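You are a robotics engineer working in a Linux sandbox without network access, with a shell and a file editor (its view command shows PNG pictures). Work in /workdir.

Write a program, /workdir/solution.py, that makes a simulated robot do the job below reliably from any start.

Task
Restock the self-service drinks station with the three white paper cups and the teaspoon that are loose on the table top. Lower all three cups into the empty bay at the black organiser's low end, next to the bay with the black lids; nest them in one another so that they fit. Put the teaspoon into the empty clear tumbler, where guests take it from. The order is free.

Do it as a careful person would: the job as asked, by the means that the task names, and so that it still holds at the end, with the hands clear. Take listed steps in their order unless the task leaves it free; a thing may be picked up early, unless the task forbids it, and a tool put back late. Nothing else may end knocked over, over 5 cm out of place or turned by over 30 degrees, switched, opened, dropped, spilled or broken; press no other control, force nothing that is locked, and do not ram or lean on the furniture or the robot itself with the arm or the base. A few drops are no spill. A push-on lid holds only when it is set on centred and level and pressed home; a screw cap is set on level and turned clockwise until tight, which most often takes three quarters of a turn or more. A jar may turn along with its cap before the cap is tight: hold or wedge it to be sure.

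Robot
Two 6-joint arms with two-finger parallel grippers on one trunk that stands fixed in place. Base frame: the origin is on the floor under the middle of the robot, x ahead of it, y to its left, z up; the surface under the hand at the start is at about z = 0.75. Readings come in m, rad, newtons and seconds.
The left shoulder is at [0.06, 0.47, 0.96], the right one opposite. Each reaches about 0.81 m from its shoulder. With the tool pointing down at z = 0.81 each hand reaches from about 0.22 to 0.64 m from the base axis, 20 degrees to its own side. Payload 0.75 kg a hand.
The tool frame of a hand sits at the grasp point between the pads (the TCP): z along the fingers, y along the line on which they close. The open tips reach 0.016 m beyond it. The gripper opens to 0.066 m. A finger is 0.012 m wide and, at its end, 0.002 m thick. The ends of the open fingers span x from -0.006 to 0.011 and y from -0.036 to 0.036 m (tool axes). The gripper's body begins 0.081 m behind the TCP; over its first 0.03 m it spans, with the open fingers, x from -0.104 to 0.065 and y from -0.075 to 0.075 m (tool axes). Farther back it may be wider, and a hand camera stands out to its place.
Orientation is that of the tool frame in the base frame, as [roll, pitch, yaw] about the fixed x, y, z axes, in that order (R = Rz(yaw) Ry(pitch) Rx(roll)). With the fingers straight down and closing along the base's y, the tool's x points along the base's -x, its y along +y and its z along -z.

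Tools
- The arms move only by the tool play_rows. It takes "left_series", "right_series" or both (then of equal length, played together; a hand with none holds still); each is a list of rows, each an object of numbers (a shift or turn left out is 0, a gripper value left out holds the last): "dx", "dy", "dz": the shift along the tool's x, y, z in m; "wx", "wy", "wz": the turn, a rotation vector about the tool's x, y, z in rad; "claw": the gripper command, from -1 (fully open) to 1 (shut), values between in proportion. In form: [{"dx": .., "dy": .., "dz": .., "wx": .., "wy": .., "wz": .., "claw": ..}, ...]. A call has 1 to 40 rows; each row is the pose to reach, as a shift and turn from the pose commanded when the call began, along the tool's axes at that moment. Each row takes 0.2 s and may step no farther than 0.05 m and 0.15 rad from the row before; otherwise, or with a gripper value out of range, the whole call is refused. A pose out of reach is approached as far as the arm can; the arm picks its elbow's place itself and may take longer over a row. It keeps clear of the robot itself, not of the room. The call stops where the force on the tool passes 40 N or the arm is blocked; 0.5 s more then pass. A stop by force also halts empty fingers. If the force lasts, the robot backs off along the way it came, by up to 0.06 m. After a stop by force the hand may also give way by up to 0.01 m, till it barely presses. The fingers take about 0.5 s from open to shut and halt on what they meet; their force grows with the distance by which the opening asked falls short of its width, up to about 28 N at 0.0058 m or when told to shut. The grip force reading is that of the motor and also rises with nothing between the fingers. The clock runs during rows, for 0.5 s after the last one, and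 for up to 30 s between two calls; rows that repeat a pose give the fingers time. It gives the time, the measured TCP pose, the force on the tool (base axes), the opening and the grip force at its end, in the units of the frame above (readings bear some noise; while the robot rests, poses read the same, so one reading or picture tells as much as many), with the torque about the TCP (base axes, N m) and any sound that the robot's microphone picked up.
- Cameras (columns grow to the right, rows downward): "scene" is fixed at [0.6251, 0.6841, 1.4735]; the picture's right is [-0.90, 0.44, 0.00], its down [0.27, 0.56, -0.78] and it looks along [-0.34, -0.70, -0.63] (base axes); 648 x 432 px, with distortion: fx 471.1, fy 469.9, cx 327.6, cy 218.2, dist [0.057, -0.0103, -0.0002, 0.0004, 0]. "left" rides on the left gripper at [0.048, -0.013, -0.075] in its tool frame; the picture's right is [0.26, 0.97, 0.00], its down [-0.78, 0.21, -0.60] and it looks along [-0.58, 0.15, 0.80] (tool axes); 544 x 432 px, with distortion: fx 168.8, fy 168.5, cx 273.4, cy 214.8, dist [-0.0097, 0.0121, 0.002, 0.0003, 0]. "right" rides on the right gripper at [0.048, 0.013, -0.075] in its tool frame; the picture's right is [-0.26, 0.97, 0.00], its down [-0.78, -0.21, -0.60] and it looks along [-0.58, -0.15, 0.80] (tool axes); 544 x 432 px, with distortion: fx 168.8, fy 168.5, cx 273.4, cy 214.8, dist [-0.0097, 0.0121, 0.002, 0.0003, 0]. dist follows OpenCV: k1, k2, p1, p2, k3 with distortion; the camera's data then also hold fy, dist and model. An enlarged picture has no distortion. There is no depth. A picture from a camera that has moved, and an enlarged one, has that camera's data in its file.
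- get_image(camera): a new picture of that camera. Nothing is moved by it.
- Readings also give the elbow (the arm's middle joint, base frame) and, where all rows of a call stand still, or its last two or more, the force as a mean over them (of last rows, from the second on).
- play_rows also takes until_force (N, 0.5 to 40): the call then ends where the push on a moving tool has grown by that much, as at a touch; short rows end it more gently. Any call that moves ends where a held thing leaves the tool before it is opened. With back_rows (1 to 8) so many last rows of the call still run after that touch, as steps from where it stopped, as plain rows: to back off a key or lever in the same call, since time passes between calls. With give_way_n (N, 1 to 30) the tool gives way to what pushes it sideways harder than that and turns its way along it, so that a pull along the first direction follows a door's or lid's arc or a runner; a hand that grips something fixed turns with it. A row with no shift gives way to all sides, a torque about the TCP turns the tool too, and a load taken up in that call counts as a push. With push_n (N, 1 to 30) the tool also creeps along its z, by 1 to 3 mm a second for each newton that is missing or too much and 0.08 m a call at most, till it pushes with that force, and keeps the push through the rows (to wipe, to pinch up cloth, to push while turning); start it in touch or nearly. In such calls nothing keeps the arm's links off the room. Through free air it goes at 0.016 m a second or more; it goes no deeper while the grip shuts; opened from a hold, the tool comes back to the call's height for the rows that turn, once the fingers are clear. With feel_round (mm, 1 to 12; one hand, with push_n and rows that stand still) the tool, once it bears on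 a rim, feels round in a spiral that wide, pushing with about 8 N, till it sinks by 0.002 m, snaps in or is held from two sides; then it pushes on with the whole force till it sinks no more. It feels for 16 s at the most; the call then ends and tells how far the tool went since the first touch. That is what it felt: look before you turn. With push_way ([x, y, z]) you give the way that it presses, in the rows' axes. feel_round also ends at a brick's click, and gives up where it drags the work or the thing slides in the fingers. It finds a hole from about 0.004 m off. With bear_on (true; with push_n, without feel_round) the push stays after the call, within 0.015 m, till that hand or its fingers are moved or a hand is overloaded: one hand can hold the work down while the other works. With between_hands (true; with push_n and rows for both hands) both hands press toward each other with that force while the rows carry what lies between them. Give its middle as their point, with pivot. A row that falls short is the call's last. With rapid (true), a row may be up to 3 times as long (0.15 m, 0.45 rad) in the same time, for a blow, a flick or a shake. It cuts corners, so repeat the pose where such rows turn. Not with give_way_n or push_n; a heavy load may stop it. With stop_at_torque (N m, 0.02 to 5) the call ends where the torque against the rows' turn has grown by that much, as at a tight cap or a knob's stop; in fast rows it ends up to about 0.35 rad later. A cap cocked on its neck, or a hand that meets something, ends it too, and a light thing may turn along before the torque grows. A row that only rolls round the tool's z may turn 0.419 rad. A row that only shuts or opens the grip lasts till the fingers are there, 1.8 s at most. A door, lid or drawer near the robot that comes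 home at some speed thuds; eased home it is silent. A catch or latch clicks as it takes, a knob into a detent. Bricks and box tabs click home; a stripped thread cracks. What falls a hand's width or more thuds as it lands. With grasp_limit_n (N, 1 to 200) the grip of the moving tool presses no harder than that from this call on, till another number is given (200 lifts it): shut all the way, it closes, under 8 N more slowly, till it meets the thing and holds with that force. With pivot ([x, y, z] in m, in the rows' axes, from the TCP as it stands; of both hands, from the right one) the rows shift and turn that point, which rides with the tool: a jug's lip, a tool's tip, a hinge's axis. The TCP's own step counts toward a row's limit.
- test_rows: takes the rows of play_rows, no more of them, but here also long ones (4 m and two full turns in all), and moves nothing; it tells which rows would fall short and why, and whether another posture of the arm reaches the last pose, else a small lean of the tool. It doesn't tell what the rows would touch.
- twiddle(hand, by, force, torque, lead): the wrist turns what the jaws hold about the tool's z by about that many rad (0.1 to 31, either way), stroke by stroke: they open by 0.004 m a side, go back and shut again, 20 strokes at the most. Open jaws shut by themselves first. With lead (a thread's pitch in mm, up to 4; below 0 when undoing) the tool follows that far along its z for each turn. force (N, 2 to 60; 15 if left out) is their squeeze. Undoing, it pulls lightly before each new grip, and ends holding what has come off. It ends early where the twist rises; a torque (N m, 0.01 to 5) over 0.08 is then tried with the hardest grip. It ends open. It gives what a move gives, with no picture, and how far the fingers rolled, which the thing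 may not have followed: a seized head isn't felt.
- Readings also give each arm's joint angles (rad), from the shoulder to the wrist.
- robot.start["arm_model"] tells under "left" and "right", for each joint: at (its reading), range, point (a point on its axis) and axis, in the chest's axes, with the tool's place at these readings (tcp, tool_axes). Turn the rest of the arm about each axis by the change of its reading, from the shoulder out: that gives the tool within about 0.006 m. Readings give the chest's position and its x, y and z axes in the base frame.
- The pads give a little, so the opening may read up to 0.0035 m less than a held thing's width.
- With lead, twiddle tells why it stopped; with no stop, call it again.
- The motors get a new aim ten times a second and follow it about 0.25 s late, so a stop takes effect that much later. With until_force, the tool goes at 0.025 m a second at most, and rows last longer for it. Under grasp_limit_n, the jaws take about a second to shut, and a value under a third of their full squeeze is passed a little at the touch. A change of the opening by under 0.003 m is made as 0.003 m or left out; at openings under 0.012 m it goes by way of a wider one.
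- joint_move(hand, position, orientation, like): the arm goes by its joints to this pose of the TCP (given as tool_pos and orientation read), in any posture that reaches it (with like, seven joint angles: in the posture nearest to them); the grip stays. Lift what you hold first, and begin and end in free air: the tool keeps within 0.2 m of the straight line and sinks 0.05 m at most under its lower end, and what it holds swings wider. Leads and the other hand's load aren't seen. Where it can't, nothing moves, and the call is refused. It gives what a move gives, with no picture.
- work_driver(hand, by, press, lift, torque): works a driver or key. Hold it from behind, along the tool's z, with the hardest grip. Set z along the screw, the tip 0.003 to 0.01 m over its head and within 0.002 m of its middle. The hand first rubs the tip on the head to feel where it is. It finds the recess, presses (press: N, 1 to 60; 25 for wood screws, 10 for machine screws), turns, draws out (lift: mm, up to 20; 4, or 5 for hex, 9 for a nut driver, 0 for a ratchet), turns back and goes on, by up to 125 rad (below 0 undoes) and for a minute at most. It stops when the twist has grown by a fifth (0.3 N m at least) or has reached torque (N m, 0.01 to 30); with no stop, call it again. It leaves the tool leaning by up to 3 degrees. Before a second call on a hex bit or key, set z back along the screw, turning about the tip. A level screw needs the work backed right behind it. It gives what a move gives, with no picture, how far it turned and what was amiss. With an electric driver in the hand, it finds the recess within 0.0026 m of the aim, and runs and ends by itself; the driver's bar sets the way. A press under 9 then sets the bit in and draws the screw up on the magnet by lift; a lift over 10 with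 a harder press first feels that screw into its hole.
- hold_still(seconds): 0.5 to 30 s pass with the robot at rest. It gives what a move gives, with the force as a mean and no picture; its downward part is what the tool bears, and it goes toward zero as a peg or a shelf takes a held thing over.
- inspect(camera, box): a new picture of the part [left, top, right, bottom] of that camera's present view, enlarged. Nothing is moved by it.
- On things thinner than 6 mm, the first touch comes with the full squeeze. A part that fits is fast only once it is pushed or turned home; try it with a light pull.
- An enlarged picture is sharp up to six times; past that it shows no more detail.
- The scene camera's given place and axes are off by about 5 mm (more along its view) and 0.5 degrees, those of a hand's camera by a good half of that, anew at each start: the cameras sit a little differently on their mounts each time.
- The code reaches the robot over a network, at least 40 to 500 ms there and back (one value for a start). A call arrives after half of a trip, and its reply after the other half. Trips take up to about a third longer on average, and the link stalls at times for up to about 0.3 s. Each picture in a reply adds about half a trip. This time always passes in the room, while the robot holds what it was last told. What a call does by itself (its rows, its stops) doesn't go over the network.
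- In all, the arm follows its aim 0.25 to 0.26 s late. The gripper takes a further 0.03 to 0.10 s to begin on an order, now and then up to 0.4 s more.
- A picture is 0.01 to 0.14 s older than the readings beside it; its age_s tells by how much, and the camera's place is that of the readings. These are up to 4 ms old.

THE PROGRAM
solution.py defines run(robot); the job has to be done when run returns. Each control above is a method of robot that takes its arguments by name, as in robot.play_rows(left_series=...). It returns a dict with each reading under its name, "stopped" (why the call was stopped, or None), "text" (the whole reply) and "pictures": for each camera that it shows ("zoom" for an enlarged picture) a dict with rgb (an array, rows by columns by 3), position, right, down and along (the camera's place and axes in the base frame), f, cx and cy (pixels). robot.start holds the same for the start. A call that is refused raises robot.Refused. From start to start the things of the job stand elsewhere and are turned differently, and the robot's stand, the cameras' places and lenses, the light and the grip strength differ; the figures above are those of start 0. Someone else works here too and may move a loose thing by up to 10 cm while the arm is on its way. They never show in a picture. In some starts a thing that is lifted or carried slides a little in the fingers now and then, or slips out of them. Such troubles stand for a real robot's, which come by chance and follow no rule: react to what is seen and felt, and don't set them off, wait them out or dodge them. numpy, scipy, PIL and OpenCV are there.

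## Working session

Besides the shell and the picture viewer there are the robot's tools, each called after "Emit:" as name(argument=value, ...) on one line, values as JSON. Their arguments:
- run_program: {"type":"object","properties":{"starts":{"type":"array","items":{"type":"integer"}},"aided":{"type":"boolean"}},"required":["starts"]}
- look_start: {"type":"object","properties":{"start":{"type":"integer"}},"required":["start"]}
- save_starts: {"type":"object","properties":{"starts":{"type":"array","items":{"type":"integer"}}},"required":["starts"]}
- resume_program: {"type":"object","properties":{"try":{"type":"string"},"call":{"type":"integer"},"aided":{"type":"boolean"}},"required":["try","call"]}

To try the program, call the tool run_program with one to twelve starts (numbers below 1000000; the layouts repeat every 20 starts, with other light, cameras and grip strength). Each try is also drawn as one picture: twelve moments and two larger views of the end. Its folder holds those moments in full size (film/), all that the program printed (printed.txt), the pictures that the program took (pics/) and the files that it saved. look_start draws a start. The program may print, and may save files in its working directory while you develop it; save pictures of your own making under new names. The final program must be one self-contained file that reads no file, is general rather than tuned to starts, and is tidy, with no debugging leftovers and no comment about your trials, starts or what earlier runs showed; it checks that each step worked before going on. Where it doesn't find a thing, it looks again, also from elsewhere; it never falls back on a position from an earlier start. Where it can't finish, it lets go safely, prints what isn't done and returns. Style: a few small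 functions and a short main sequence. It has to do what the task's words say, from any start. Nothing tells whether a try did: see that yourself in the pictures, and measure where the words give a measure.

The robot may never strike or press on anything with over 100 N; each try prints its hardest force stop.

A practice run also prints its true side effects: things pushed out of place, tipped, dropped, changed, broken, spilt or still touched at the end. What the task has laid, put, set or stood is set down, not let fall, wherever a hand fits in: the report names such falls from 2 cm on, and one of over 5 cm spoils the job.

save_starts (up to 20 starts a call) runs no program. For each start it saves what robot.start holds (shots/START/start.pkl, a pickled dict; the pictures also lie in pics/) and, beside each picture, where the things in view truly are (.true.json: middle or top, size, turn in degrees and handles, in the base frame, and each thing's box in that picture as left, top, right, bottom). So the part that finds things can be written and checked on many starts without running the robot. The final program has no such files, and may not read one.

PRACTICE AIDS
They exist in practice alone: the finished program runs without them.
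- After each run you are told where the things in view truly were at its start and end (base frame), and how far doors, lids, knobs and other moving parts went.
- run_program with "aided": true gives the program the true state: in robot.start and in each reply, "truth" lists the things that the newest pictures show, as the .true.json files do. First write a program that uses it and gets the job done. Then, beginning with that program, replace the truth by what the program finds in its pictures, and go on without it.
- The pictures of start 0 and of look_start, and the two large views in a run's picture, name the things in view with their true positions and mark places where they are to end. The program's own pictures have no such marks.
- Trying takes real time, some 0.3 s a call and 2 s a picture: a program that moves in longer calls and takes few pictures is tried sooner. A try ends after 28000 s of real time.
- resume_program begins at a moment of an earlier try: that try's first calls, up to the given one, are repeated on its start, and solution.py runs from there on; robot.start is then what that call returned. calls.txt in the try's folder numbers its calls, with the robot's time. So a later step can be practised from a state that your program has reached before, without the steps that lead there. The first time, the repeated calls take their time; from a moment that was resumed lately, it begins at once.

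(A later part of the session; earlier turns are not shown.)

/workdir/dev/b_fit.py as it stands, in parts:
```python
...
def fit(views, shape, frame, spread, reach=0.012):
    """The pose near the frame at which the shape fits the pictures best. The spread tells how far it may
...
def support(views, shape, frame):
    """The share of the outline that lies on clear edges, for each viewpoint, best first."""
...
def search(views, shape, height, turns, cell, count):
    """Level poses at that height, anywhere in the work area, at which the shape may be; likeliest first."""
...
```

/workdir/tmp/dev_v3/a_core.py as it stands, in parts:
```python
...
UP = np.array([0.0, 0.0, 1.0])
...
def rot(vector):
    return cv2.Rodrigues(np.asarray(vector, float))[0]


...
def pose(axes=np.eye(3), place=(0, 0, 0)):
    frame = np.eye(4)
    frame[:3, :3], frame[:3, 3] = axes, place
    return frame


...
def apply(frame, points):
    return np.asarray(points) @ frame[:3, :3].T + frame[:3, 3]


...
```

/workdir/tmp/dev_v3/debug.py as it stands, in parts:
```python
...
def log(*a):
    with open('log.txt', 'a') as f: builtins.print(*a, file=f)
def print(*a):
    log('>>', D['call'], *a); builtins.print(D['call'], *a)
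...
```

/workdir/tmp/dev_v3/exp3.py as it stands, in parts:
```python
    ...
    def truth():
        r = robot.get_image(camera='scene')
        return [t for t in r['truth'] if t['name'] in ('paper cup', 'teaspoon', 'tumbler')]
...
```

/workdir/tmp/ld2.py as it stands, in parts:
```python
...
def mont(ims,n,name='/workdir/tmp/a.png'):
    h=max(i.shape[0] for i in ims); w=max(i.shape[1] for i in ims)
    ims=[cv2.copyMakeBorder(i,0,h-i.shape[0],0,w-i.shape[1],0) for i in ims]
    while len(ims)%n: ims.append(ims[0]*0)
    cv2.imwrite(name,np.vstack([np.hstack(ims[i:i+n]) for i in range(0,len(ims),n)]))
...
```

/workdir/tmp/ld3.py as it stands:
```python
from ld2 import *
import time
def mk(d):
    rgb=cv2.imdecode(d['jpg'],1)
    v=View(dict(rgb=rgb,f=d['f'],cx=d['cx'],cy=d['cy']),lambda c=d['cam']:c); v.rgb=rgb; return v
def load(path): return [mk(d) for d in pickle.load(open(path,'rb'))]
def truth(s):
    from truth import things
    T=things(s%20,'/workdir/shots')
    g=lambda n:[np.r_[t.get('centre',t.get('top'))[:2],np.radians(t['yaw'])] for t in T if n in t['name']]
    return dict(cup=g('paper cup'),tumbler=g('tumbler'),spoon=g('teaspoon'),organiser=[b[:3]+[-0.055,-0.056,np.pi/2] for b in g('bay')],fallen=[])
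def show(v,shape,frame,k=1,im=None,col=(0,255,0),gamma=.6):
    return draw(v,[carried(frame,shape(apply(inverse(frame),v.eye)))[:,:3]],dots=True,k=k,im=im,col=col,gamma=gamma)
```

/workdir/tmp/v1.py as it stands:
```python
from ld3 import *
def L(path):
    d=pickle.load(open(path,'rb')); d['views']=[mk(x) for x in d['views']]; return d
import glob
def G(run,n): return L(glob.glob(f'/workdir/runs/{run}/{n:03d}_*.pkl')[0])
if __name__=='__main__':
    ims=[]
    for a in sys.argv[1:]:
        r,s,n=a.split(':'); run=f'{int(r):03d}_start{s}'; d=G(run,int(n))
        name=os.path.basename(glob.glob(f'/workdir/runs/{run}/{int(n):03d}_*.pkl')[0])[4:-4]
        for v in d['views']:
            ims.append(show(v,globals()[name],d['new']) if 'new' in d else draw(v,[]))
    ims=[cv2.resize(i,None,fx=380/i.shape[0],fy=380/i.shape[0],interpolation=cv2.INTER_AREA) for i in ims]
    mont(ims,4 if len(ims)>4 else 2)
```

```bash
cd /workdir/runs; for s in 0 5 16 17; do echo "== $s"; grep -E "TRUE|DROP|grip at|STOP|>>|FLIPPED|spoon d|NOT SEEN|offset|survey|scores" 011_start$s/log.txt | cut -c1-150 | sed 's/stopped in row/row/; s/the commanded pose.*//' ; done | head -170
```

```text
== 0
[1] call 75 t 236 cpu 50 cups [0.418 0.313 0.879 1.   ] [0.244 0.208 0.879 1.   ] [0.446 0.17  0.879 1.   ] stack None bay [0.59  0.161 0.753] tumbler
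offset [-0.006 -0.     0.   ]
TRUE 0 ([0.351, -0.042, 0.757], 0, 176.0, [0.75, 0.764])
  grip at [-0.004  0.     0.001] [ 0.  0. -1.]
  [2] call 82 spoon d [0 0 0 0 0 4] at [ 0.344 -0.042  0.75 ] score [1.34] w 0.0204
  [3] call 85 spoon NOT SEEN score [0.22] w 0.0204
>> 85 the teaspoon is no longer where it was
TRUE 1 ([0.344, -0.113, 0.757], 13, -179.0, [0.747, 0.768])
  grip at [-0.004  0.     0.002] [-0.149  0.    -0.989]
  [4] call 94 spoon d [ 0  1  0  0  0 13] at [ 0.337 -0.112  0.75 ] score [1.06] w 0.0204
  [5] call 97 spoon d [-2 -1  0  0  0 12] at [ 0.335 -0.113  0.75 ] score [1.19] w 0.0204
  [6] call 104 spoon d [  2   3   1 276  -7 -43] at [ 0.337 -0.111  0.769] score [1.11 1.05] w 0.0048
   STOP 105 row 5 (right hand): the held thing left the tool; 
>> 105 the right arm stopped: row 5 (right hand): the held thing left the tool; 
TRUE 2 ([0.357, -0.106, 0.757], 18, -177.0, [0.746, 0.769])
  grip at [-0.004  0.     0.001] [ 0.  0. -1.]
  [7] call 115 spoon d [  0   1   0   0   0 -60] at [ 0.35  -0.105  0.75 ] score [1.23] w 0.0204
  [8] call 118 spoon d [ 0  0  0  0  0 -9] at [ 0.35  -0.105  0.75 ] score [1.28] w 0.0204
  [9] call 125 spoon d [   2   -1   -1 -119   -9    7] at [ 0.353 -0.107  0.769] score [1.08 1.06] w 0.0052
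  [10] call 129 spoon d [ -1   2   1 102 -75  67] at [ 0.38  -0.066  0.867] score [1.17 1.11] w 0.0052
  DROP tilt 0.9 z 0.08
TRUE 3 ([0.422, -0.113, 0.757], 18, 126.0, [0.746, 0.769])
  grip at [-0.004  0.     0.002] [-0.149  0.    -0.989]
  [11] call 140 spoon d [ -2   0   0   0   0 -59] at [ 0.414 -0.113  0.75 ] score [1.14] w 0.02
  [12] call 143 spoon d [ 2 -1  0  0  0 -2] at [ 0.416 -0.114  0.75 ] score [1.22] w 0.02
  [13] call 150 spoon d [   3   -1   -1  120 -200  -36] at [ 0.415 -0.118  0.761] score [0.96 0.89] w 0.0052
   STOP 151 row 4 (right hand): the held thing left the tool; 
>> 151 the right arm stopped: row 4 (right hand): the held thing left the tool; 
TRUE 4 ([0.416, -0.117, 0.757], 5, 122.0, [0.749, 0.765])
  grip at [-0.004  0.     0.002] [-0.149  0.    -0.989]
  [14] call 161 spoon d [  0  -1   0   0   0 -13] at [ 0.409 -0.118  0.75 ] score [1.34] w 0.0204
  [15] call 164 spoon d [ 0  0  0  0  0 -2] at [ 0.409 -0.118  0.75 ] score [1.32] w 0.0204
  [16] call 171 spoon d [  0  -1   1  24 -44   4] at [ 0.409 -0.124  0.764] score [0.95 0.92] w 0.0052
  [17] call 175 spoon d [  0   0   0 -24  20 -43] at [ 0.38 -0.07  0.92] score [1.18 1.09] w 0.0052
  DROP tilt 0.55 z 0.12
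TRUE 5 ([0.466, -0.148, 0.757], 18, -131.0, [0.746, 0.769])
== 5
[1] call 74 t 247 cpu 52 cups [0.269 0.21  0.879 1.   ] [0.418 0.29  0.879 1.   ] [0.425 0.145 0.879 1.   ] stack None bay [0.599 0.164 0.753] tumbler
offset [ 0.004 -0.001  0.   ]
TRUE 0 ([0.357, -0.043, 0.757], 0, 114.0, [0.75, 0.764])
  grip at [-0.004  0.     0.003] [ 0.296 -0.    -0.955]
  [2] call 80 spoon d [ 0  0  0  0  0 10] at [ 0.36  -0.044  0.75 ] score [1.31] w 0.02
  [3] call 83 spoon d [0 0 0 0 0 0] at [ 0.36  -0.044  0.75 ] score [1.05] w 0.02
  [4] call 90 spoon d [ -1  -1  -2  56 -16 -42] at [ 0.358 -0.045  0.762] score [0.92 0.85] w 0.0052
  [5] call 93 spoon d [ 0  1  0 12 -9 -2] at [ 0.381 -0.069  0.804] score [0.95 0.93] w 0.0052
  DROP tilt 1.5 z 0.06
TRUE 1 ([0.382, -0.073, 0.757], 5, 121.0, [0.749, 0.765])
  grip at [-0.004  0.     0.003] [ 0.296 -0.    -0.955]
  [6] call 103 spoon d [  0  -1   0   0   0 -10] at [ 0.386 -0.074  0.75 ] score [1.35] w 0.0198
  [7] call 106 spoon NOT SEEN score [0.3] w 0.0198
>> 106 the teaspoon is no longer where it was
TRUE 2 ([0.385, -0.125, 0.757], 13, 119.0, [0.747, 0.768])
  grip at [-0.004  0.     0.003] [ 0.296 -0.    -0.955]
  [8] call 115 spoon d [ 0  0  0  0  0 40] at [ 0.388 -0.126  0.75 ] score [1.1] w 0.0199
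  [9] call 118 spoon d [-1 -2  0  0  0  8] at [ 0.387 -0.128  0.75 ] score [0.82] w 0.0199
  [10] call 125 spoon d [   1    3    0  149 -254  -68] at [ 0.388 -0.128  0.768] score [0.94 0.94] w 0.0052
  [11] call 129 spoon d [  3  -1   0  79 -52 -51] at [ 0.382 -0.07   0.895] score [1.18 1.13] w 0.0052
  DROP tilt 0.9 z 0.11
TRUE 3 ([0.32, -0.021, 0.758], 176, -62.0, [0.747, 0.769])
[12] call 165 t 562 cpu 45 cups [0.269 0.21  0.879 1.   ] [0.426 0.145 0.879 1.   ] [0.418 0.29  0.879 1.   ] stack None bay [0.599 0.164 0.753] tumbl
[13] call 188 t 674 cpu 70 cups [0.269 0.21  0.879 1.   ] [0.426 0.145 0.879 1.   ] [0.418 0.29  0.879 1.   ] stack None bay [0.599 0.164 0.753] tumbl
FLIPPED {'name': 'teaspoon', 'centre': [0.32, -0.021, 0.758], 'size': [0.14, 0.029, 0.014], 'yaw': -62.0, 'tilt': 176, 'foot_top_z': [0.747, 0.769], '
== 16
[1] call 80 t 234 cpu 60 cups [0.402 0.304 0.879 1.   ] [0.442 0.156 0.879 1.   ] [0.281 0.288 0.879 1.   ] stack None bay [0.594 0.165 0.753] tumbler
offset [-0.002  0.002  0.   ]
TRUE 0 ([0.345, -0.111, 0.757], 0, -132.0, [0.75, 0.764])
  grip at [-0.004  0.     0.001] [ 0.  0. -1.]
  [2] call 86 spoon d [0 1 0 0 0 5] at [ 0.343 -0.108  0.75 ] score [1.21] w 0.0202
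  [3] call 89 spoon d [16 18  0  0  0  9] at [ 0.359 -0.09   0.75 ] score [0.78] w 0.0202
  [4] call 97 spoon d [   7    9   -1  402 -237   29] at [ 0.362 -0.088  0.763] score [0.58 0.57] w 0.0067
  [5] call 100 spoon d [   1   -2  -10 -143  202  -75] at [ 0.38  -0.074  0.84 ] score [0.6  0.54] w 0.0067
  DROP tilt 1.2 z 0.09
TRUE 1 ([0.353, -0.068, 0.757], 5, 179.0, [0.749, 0.765])
  grip at [-0.004  0.     0.001] [ 0.  0. -1.]
  [6] call 110 spoon d [0 0 0 0 0 0] at [ 0.352 -0.065  0.75 ] score [1.34] w 0.0205
  [7] call 113 spoon d [1 0 0 0 0 1] at [ 0.352 -0.066  0.75 ] score [1.11] w 0.0205
  [8] call 121 spoon d [  5   0  -6 215 -56 -43] at [ 0.352 -0.072  0.756] score [0.72 0.67] w 0.0054
  [9] call 125 spoon d [   5   -2    6  179 -107   31] at [ 0.385 -0.071  0.846] score [0.94 0.76] w 0.0054
  DROP tilt 1.5 z 0.09
TRUE 2 ([0.379, -0.07, 0.757], 0, -26.0, [0.75, 0.764])
  grip at [-0.004  0.     0.003] [ 0.296 -0.    -0.955]
  [10] call 136 spoon d [0 0 0 0 0 5] at [ 0.377 -0.068  0.75 ] score [1.06] w 0.0202
  [11] call 139 spoon d [0 0 0 0 0 0] at [ 0.377 -0.068  0.75 ] score [1.06] w 0.0202
  [12] call 146 spoon d [  0   2   1  33  29 -24] at [ 0.377 -0.07   0.765] score [0.94 0.89] w 0.0054
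  [13] call 150 spoon d [  0   1  -6  46 110  16] at [ 0.379 -0.07   0.812] score [0.78 0.71] w 0.0054
  DROP tilt 1.5 z 0.07
TRUE 3 ([0.391, -0.075, 0.757], 5, -158.0, [0.749, 0.765])
  grip at [-0.004  0.     0.002] [-0.149  0.    -0.989]
  [14] call 160 spoon d [  0   1   0   0   0 -12] at [ 0.389 -0.072  0.75 ] score [1.18] w 0.0202
  [15] call 163 spoon d [1 0 0 0 0 0] at [ 0.39  -0.072  0.75 ] score [1.18] w 0.0202
  [16] call 170 spoon d [  4   3  -5 282 -92  40] at [ 0.39  -0.071  0.757] score [0.91 0.89] w 0.0051
  [17] call 174 spoon d [   5   -2    4   28 -299 -195] at [ 0.386 -0.072  0.915] score [0.9 0.8] w 0.0051
  DROP tilt 0.9 z 0.13
TRUE 4 ([0.35, -0.025, 0.757], 18, -73.0, [0.746, 0.769])
  grip at [-0.004  0.     0.002] [-0.149  0.    -0.989]
  [18] call 185 spoon d [  0   2   0   0   0 -44] at [ 0.348 -0.021  0.75 ] score [1.11] w 0.0198
  [19] call 188 spoon d [0 0 0 0 0 1] at [ 0.348 -0.021  0.75 ] score [1.06] w 0.0198
  [20] call 196 spoon d [   4    5    2  258 -288  -81] at [ 0.346 -0.024  0.759] score [0.78 0.68] w 0.0051
  [21] call 199 spoon d [   1    2   -5  323 -101   29] at [ 0.383 -0.067  0.826] score [0.9  0.85] w 0.0048
  DROP tilt 1.5 z 0.08
TRUE 5 ([0.381, -0.068, 0.757], 0, -111.0, [0.75, 0.764])
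  grip at [-0.004  0.     0.002] [-0.149  0.    -0.989]
  [22] call 209 spoon d [ 0  1  0  0  0 -2] at [ 0.38  -0.064  0.75 ] score [1.23] w 0.0198
  [23] call 212 spoon d [-1  0  0  0  0  2] at [ 0.379 -0.065  0.75 ] score [1.24] w 0.0198
  [24] call 219 spoon d [   8    8    4   94 -354  -67] at [ 0.384 -0.061  0.767] score [0.87 0.71] w 0.0051
  [25] call 223 spoon d [  0   9  -4 434 -18  75] at [ 0.38  -0.059  0.878] score [0.92 0.89] w 0.0051
  DROP tilt 1.2 z 0.11
TRUE 6 ([0.415, -0.04, 0.757], 18, 115.0, [0.746, 0.769])
  grip at [-0.004  0.     0.003] [ 0.296 -0.    -0.955]
  [26] call 234 spoon d [  0   2   0   0   0 -67] at [ 0.413 -0.036  0.75 ] score [1.17] w 0.0202
  [27] call 237 spoon d [ 0 -1  0  0  0 -2] at [ 0.413 -0.037  0.75 ] score [1.12] w 0.0202
  [28] call 244 spoon d [ -1  -1  -3  96 -32 -54] at [ 0.408 -0.04   0.757] score [0.82 0.74] w 0.0051
  [29] call 247 spoon d [   0   -4   -2 -221  126   30] at [ 0.378 -0.074  0.847] score [0.87 0.83] w 0.0051
  DROP tilt 1.5 z 0.11
TRUE 7 ([0.37, -0.109, 0.757], 13, -174.0, [0.747, 0.768])
  grip at [-0.004  0.     0.001] [ 0.  0. -1.]
  [30] call 257 spoon d [-1  0  0  0  0 32] at [ 0.368 -0.107  0.75 ] score [1.13] w 0.0202
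  [31] call 260 spoon d [-1  0  0  0  0  0] at [ 0.367 -0.107  0.75 ] score [1.05] w 0.0202
  [32] call 267 spoon d [  0   2  -1 265  -2 -17] at [ 0.365 -0.105  0.766] score [0.77 0.76] w 0.0051
  [33] call 270 spoon d [ 1  1  2  2  2 -2] at [ 0.38  -0.07   0.829] score [0.84 0.83] w 0.0051
  DROP tilt 1.2 z 0.06
TRUE 8 ([0.403, -0.075, 0.757], 5, -174.0, [0.749, 0.765])
  grip at [-0.004  0.     0.002] [-0.149  0.    -0.989]
  [34] call 282 spoon d [0 0 0 0 0 0] at [ 0.401 -0.073  0.75 ] score [1.3] w 0.0202
  [35] call 285 spoon d [ 1  0  0  0  0 -1] at [ 0.402 -0.073  0.75 ] score [1.16] w 0.0202
  [36] call 292 spoon d [  2   0  -2  90  38 -17] at [ 0.399 -0.075  0.759] score [0.77 0.74] w 0.0051
  [37] call 295 spoon d [ -2  -2  -2 -79  79 -50] at [ 0.38  -0.073  0.833] score [0.95 0.94] w 0.0051
  DROP tilt 1.5 z 0.09
TRUE 9 ([0.394, -0.079, 0.757], 5, -180.0, [0.749, 0.765])
  grip at [-0.004  0.     0.002] [-0.149  0.    -0.989]
  [38] call 305 spoon d [ 0  0  0  0  0 -1] at [ 0.393 -0.076  0.75 ] score [1.34] w 0.0202
  [39] call 308 spoon d [ 1  0  0  0  0 -8] at [ 0.394 -0.077  0.75 ] score [1.16] w 0.0202
  [40] call 315 spoon d [  0   0   0  92 -21   6] at [ 0.39  -0.081  0.761] score [0.79 0.71] w 0.0051
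  [41] call 319 spoon d [  0   0   0 -82 -36 -48] at [ 0.379 -0.07   0.858] score [0.97 0.95] w 0.0051
  DROP tilt 0.9 z 0.07
== 17
[1] call 74 t 234 cpu 52 cups [0.4   0.356 0.879 1.   ] [0.288 0.288 0.879 1.   ] [0.454 0.202 0.879 1.   ] stack None bay [0.596 0.215 0.753] tumbler
offset [0.001 0.    0.   ]
TRUE 0 ([0.322, -0.028, 0.757], 0, -171.0, [0.75, 0.764])
  grip at [-0.004  0.     0.002] [-0.149  0.    -0.989]
  [2] call 81 spoon d [0 0 0 0 0 7] at [ 0.323 -0.028  0.75 ] score [1.24] w 0.02
  [3] call 84 spoon d [0 0 0 0 0 1] at [ 0.323 -0.028  0.75 ] score [1.19] w 0.02
  [4] call 91 spoon d [  4   0   0 -12 -94  12] at [ 0.322 -0.032  0.761] score [1.05 1.  ] w 0.0052
   STOP 92 row 10 (right hand): the held thing left the tool; 
>> 92 the right arm stopped: row 10 (right hand): the held thing left the tool; 
TRUE 1 ([0.414, 0.031, 0.757], 18, -125.0, [0.746, 0.769])
  grip at [-0.004  0.     0.002] [ 0.296  0.    -0.955]
  [5] call 104 spoon d [ -2   0   0   0   0 -46] at [0.413 0.032 0.75 ] score [1.12] w 0.02
  [6] call 107 spoon d [ 0  0  0  0  0 11] at [0.414 0.032 0.75 ] score [1.05] w 0.02
  [7] call 114 spoon d [  1  -2   0 -71 -72  22] at [0.414 0.034 0.761] score [0.95 0.94] w 0.0049
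  [8] call 118 spoon d [  -1    0   -7   67 -154   19] at [ 0.378 -0.066  0.834] score [0.91 0.85] w 0.0049
  DROP tilt 1.5 z 0.1
TRUE 2 ([0.365, -0.053, 0.757], 13, -35.0, [0.747, 0.768])
  grip at [-0.004  0.     0.003] [ 0.296 -0.    -0.955]
  [9] call 130 spoon d [ 0 -1  0  0  0 40] at [ 0.366 -0.054  0.75 ] score [1.08] w 0.02
  [10] call 133 spoon d [  1   2   0   0   0 -85] at [ 0.367 -0.052  0.75 ] score [0.81] w 0.02
  [11] call 140 spoon d [   0   -3   -8 -252   58  -57] at [ 0.366 -0.058  0.76 ] score [1.19 1.06] w 0.0052
  [12] call 144 spoon d [ -4  -4   6 109 -28  60] at [ 0.376 -0.075  0.916] score [1.2 1. ] w 0.0052
  DROP tilt 0.9 z 0.12
TRUE 3 ([0.367, 0.005, 0.757], 13, -92.0, [0.747, 0.768])
  grip at [-0.004  0.     0.003] [ 0.435  0.    -0.9  ]
  [13] call 155 spoon d [ 0 -1  0  0  0 50] at [0.368 0.005 0.75 ] score [1.17] w 0.0197
  [14] call 158 spoon d [0 3 0 0 0 5] at [0.368 0.007 0.75 ] score [0.83] w 0.0197
  [15] call 165 spoon d [  1  -4   0  82 164 -77] at [0.366 0.009 0.761] score [0.6  0.54] w 0.0017
  [16] call 168 spoon d [ -1  -1   2 -63 133 -10] at [ 0.378 -0.071  0.86 ] score [0.61 0.57] w 0.002
  DROP tilt 1.5 z 0.12
TRUE 4 ([0.318, -0.037, 0.758], 176, -118.0, [0.747, 0.769])
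[17] call 205 t 637 cpu 45 cups [0.4   0.356 0.879 1.   ] [0.453 0.202 0.879 1.   ] [0.288 0.288 0.879 1.   ] stack None bay [0.596 0.215 0.753] tumbl
[18] call 229 t 746 cpu 70 cups [0.288 0.288 0.879 1.   ] [0.4   0.356 0.879 1.   ] [0.453 0.202 0.879 1.   ] stack None bay [0.596 0.215 0.753] tumbl
```

```bash
cd /workdir/runs && tail -3 011_start0/log.txt | cut -c1-150; sed -n '/TRUE 0/,/TRUE 1/p;/TRUE 3/,/TRUE 6/p' 011_start16/log.txt | grep -E "truth|spoon d|TRUE|settled|DROP" | cut -c1-130; sed -n '/TRUE 3/,/TRUE 4/p' 011_start17/log.txt | cut -c1-150; cd ../tmp; python v1.py 11:16:3 11:16:4 11:16:24 11:16:25 11:17:14 11:17:15
```

```text
  grip 0.022 call 176 w 0.0222 tool [ 0.369 -0.064  0.934] q [ 1.273  0.741  1.276 -1.133  1.561  2.122] F [-0.8, -4.4, -1.1] widths [0.0052, 0.0052, 
TRUE 5 ([0.466, -0.148, 0.757], 18, -131.0, [0.746, 0.769])
no grip
TRUE 0 ([0.345, -0.111, 0.757], 0, -132.0, [0.75, 0.764])
  [2] call 86 spoon d [0 1 0 0 0 5] at [ 0.343 -0.108  0.75 ] score [1.21] w 0.0202
  [3] call 89 spoon d [16 18  0  0  0  9] at [ 0.359 -0.09   0.75 ] score [0.78] w 0.0202
  settled [-0.4 -0.9 -0.7  0.5  1.8 -0.1]
      truth 95 play_rows teaspoon [ 0.342 -0.117  0.772] tilt 5 yaw -132.0 [0.762, 0.781]
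  [4] call 97 spoon d [   7    9   -1  402 -237   29] at [ 0.362 -0.088  0.763] score [0.58 0.57] w 0.0067
      truth 98 play_rows teaspoon [ 0.348 -0.079  0.861] tilt 8 yaw -172.0 [0.848, 0.875]
  [5] call 100 spoon d [   1   -2  -10 -143  202  -75] at [ 0.38  -0.074  0.84 ] score [0.6  0.54] w 0.0067
  DROP tilt 1.2 z 0.09
      truth 101 play_rows teaspoon [ 0.353 -0.068  0.757] tilt 5 yaw 179.0 [0.749, 0.765]
TRUE 1 ([0.353, -0.068, 0.757], 5, 179.0, [0.749, 0.765])
TRUE 3 ([0.391, -0.075, 0.757], 5, -158.0, [0.749, 0.765])
  [14] call 160 spoon d [  0   1   0   0   0 -12] at [ 0.389 -0.072  0.75 ] score [1.18] w 0.0202
  [15] call 163 spoon d [1 0 0 0 0 0] at [ 0.39  -0.072  0.75 ] score [1.18] w 0.0202
  settled [-2.1  0.  -0.9 -5.7  5.7 -4.9]
      truth 168 play_rows teaspoon [ 0.388 -0.076  0.77 ] tilt 5 yaw -157.0 [0.761, 0.779]
  [16] call 170 spoon d [  4   3  -5 282 -92  40] at [ 0.39  -0.071  0.757] score [0.91 0.89] w 0.0051
      truth 171 play_rows teaspoon [ 0.382 -0.085  0.904] tilt 17 yaw -79.0 [0.876, 0.932]
      truth 172 play_rows teaspoon [ 0.39  -0.079  0.92 ] tilt 28 yaw -55.0 [0.88, 0.96]
  [17] call 174 spoon d [   5   -2    4   28 -299 -195] at [ 0.386 -0.072  0.915] score [0.9 0.8] w 0.0051
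  DROP tilt 0.9 z 0.13
      truth 175 play_rows teaspoon [ 0.35  -0.025  0.757] tilt 18 yaw -73.0 [0.746, 0.769]
TRUE 4 ([0.35, -0.025, 0.757], 18, -73.0, [0.746, 0.769])
  [18] call 185 spoon d [  0   2   0   0   0 -44] at [ 0.348 -0.021  0.75 ] score [1.11] w 0.0198
  [19] call 188 spoon d [0 0 0 0 0 1] at [ 0.348 -0.021  0.75 ] score [1.06] w 0.0198
  settled [-0.3 -1.2 -0.9 -0.7  2.4  4.4]
      truth 194 play_rows teaspoon [ 0.347 -0.03   0.766] tilt 14 yaw -73.0 [0.755, 0.776]
  [20] call 196 spoon d [   4    5    2  258 -288  -81] at [ 0.346 -0.024  0.759] score [0.78 0.68] w 0.0051
      truth 197 play_rows teaspoon [ 0.381 -0.072  0.838] tilt 8 yaw -109.0 [0.824, 0.852]
  [21] call 199 spoon d [   1    2   -5  323 -101   29] at [ 0.383 -0.067  0.826] score [0.9  0.85] w 0.0048
  DROP tilt 1.5 z 0.08
TRUE 5 ([0.381, -0.068, 0.757], 0, -111.0, [0.75, 0.764])
  [22] call 209 spoon d [ 0  1  0  0  0 -2] at [ 0.38  -0.064  0.75 ] score [1.23] w 0.0198
  [23] call 212 spoon d [-1  0  0  0  0  2] at [ 0.379 -0.065  0.75 ] score [1.24] w 0.0198
  settled [-0.3 -0.3 -0.1  0.3  0.3 -2.1]
  [24] call 219 spoon d [   8    8    4   94 -354  -67] at [ 0.384 -0.061  0.767] score [0.87 0.71] w 0.0051
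      truth 220 play_rows teaspoon [ 0.38  -0.072  0.891] tilt 12 yaw 176.0 [0.87, 0.912]
      truth 221 play_rows teaspoon [ 0.376 -0.061  0.884] tilt 22 yaw 141.0 [0.86, 0.908]
  [25] call 223 spoon d [  0   9  -4 434 -18  75] at [ 0.38  -0.059  0.878] score [0.92 0.89] w 0.0051
  DROP tilt 1.2 z 0.11
      truth 224 play_rows teaspoon [ 0.415 -0.04   0.757] tilt 18 yaw 115.0 [0.746, 0.769]
TRUE 6 ([0.415, -0.04, 0.757], 18, 115.0, [0.746, 0.769])
TRUE 3 ([0.367, 0.005, 0.757], 13, -92.0, [0.747, 0.768])
  grip at [-0.004  0.     0.003] [ 0.435  0.    -0.9  ]
  [13] call 155 spoon d [ 0 -1  0  0  0 50] at [0.368 0.005 0.75 ] score [1.17] w 0.0197
  [14] call 158 spoon d [0 3 0 0 0 5] at [0.368 0.007 0.75 ] score [0.83] w 0.0197
  settled [-1.3  2.  -0.3  5.5  5.8  6.2]
  grip 0 call 162 w 0.0052 tool [0.368 0.016 0.769] q [ 0.872  0.741  1.517  0.544  0.583 -1.12 ] F [-7.2, 11.6, 6.6] widths [0.0052]
      truth 163 play_rows teaspoon [0.363 0.01  0.767] tilt 88 yaw -98.0 [0.749, 0.785]
  [15] call 165 spoon d [  1  -4   0  82 164 -77] at [0.366 0.009 0.761] score [0.6  0.54] w 0.0017
      truth 166 play_rows teaspoon [ 0.374 -0.068  0.862] tilt 74 yaw -103.0 [0.845, 0.879]
  [16] call 168 spoon d [ -1  -1   2 -63 133 -10] at [ 0.378 -0.071  0.86 ] score [0.61 0.57] w 0.002
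  DROP tilt 1.5 z 0.12
   SOUND 169 ['heard: thud']
      truth 169 play_rows teaspoon [ 0.318 -0.037  0.758] tilt 176 yaw -118.0 [0.747, 0.769]
  grip 0.022 call 169 w 0.022 tool [ 0.374 -0.058  0.875] q [ 0.995  0.681  1.248  0.187  0.703 -0.817] F [4.8, -6.6, 5.5] widths [0.0017, 0.002]
TRUE 4 ([0.318, -0.037, 0.758], 176, -118.0, [0.747, 0.769])
```

View /workdir/tmp/a.png

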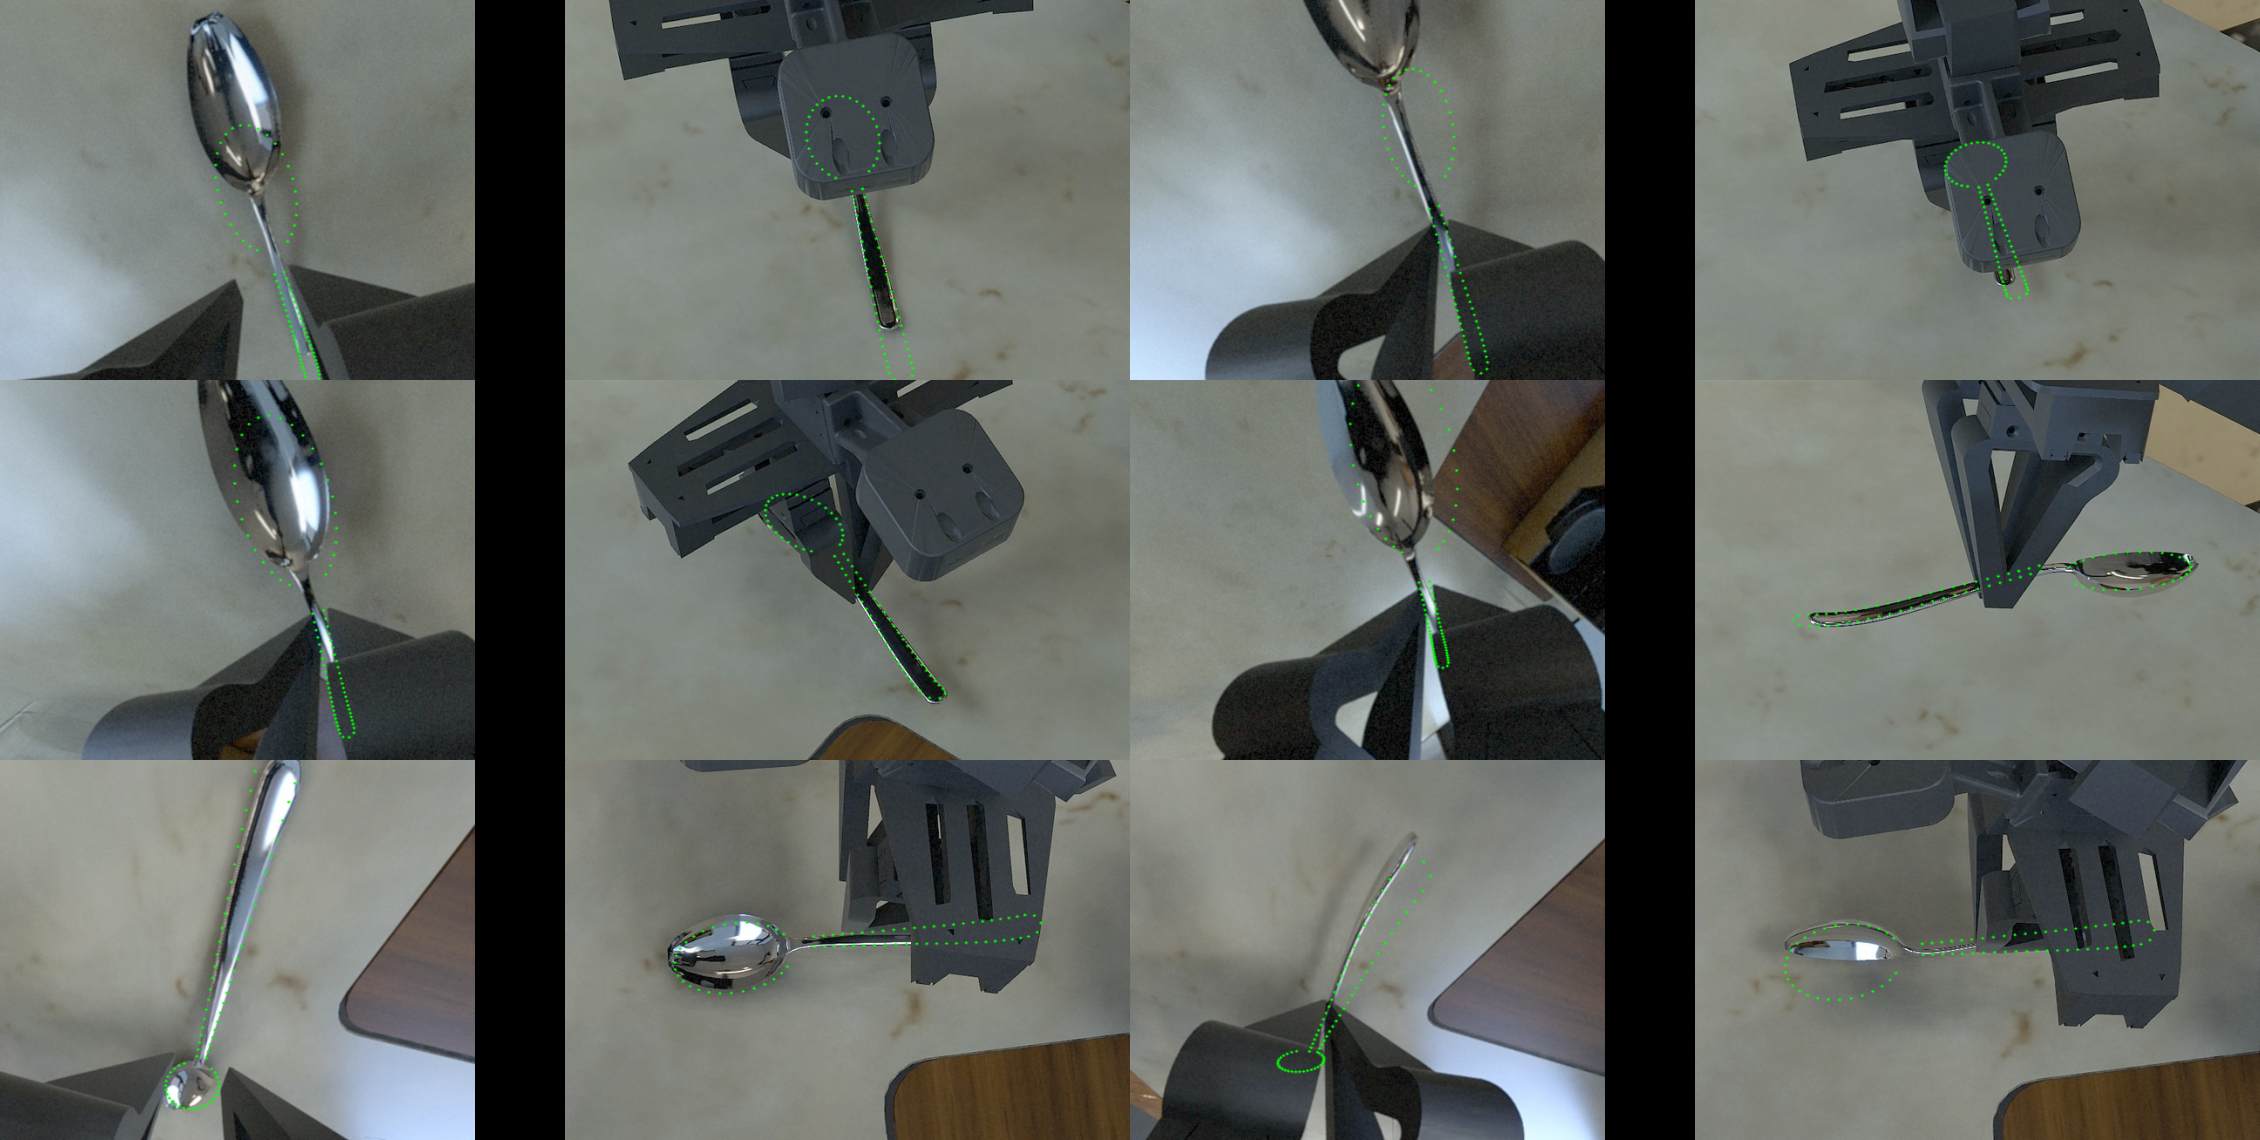

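```bash
cd /workdir/tmp && cat > w3.py <<'E'
from v1 import *
import re
def cases(kind='spoon',tname='teaspoon'):
    out=[]
    for run in sorted(glob.glob('/workdir/runs/009_start*')+glob.glob('/workdir/runs/011_start*')+glob.glob('/workdir/runs/01[2-9]_start*')):
        s=int(run.split('start')[1]); T=truth(s)['spoon'][0]; cur=(np.r_[T[:2],.757],0,np.degrees(T[2]),[.75,.764]); off=None; prev=None; first=None
        for l in open(run+'/log.txt'):
            m=re.search(r'\] spoon \[([-\d. ]+)\] scores',l)
            if m and off is None: off=np.r_[np.array(m[1].split(),float)[:2]-T[:2],0]
            m=re.search(r'truth \d+ \w+ teaspoon \[([-\d. ]+)\] tilt (\d+) yaw ([-\d.]+) \[([-\d.]+), ([-\d.]+)\]',l)
            if m: cur=(np.array(m[1].split(),float),int(m[2]),float(m[3]),[float(m[4]),float(m[5])])
            m=re.search(r'TRUE \d+ \(\[([-\d., ]+)\], (\d+), ([-\d.]+), \[([-\d.]+), ([-\d.]+)\]',l)
            if m: cur=(np.array(m[1].split(','),float),int(m[2]),float(m[3]),[float(m[4]),float(m[5])])
            m=re.match(r'\s+\[(\d+)\] call \d+ spoon (d|NOT).* w ([\d.]+)',l)
            if m: out.append(dict(run=os.path.basename(run),n=int(m[1]),held=float(m[3])<.012,w=float(m[3]),seen=m[2]=='d',centre=cur[0]+off,tilt=cur[1],yaw=cur[2],zr=cur[3]))
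    return out
def err(c,fr):
    e=(apply(fr,[0,0,.007])-c['centre'])*1000
    dy=(np.degrees(np.arctan2(fr[1,0],fr[0,0]))-c['yaw']+180)%360-180
    zr=np.abs(fr[2,:3])@[.14,.029,.014]-np.ptp(c['zr'])
    return np.r_[e,dy*np.hypot(fr[0,0],fr[1,0])*np.pi/180*70,zr*500]
if __name__=='__main__':
    C=cases(); print(len(C),sum(c['held'] for c in C))
    for run in ('011_start5','011_start17'):
        p=glob.glob(f'/workdir/runs/{run}/*_flipped.pkl')[0]; d=L(p); t=d['truth']; V=d['views']
        f=pose(rot(UP*np.radians(t['yaw']))@rot([0,.07,0])@rot([np.pi,0,0]),np.array(t['centre'])+d['off']+.007*UP)
        g=fit(V,spoon,f,[.003,.003,.002,.05,.04,.04]); print(run,len(V),g[:3],support(V,spoon,g))
    mont([cv2.resize(show(v,spoon,g),None,fx=.8,fy=.8) for v in V],4)
E
python w3.py; grep scores ../runs/011_start5/log.txt ../runs/011_start17/log.txt | sed 's/.*spoon/spoon/'
```

```text
146 72
011_start5 7 [[ 0.47 -0.88 -0.04  0.32]
 [-0.88 -0.48  0.04 -0.02]
 [-0.06  0.02 -1.    0.76]] [0.9  0.77 0.77 0.74 0.7  0.6  0.58 0.   0.   0.  ]
011_start17 7 [[-0.44 -0.89 -0.11  0.32]
 [-0.89  0.42  0.15 -0.04]
 [-0.08  0.17 -0.98  0.76]] [0.87 0.78 0.65 0.65 0.64 0.58 0.51 0.   0.   0.  ]
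spoon [ 0.361 -0.044  0.75 ] scores [0.41 0.27] [0.92 0.36] [1.   0.97] [0.82 0.46] 
spoon None scores [0.43 0.3 ] [0.89 0.38] [1.   0.97] [0.55 0.48] INCOMPLETE
spoon [ 0.559 -0.109  0.816] scores [0.45 0.27] [0.97 0.33] [1. 1.] [0.57 0.56] 
spoon [ 0.323 -0.028  0.75 ] scores [0.53 0.26] [0.9  0.29] [0.94 0.93] [0.81 0.41] 
spoon None scores [0.5 0.3] [0.92 0.32] [0.98 0.87] [0.52 0.38] INCOMPLETE
spoon None scores [0.66 0.26] [0.98 0.3 ] [1. 1.] [0.5  0.45] INCOMPLETE
spoon None scores [0.7  0.27] [0.97 0.3 ] [1.   0.99] [0.56 0.54] INCOMPLETE
```

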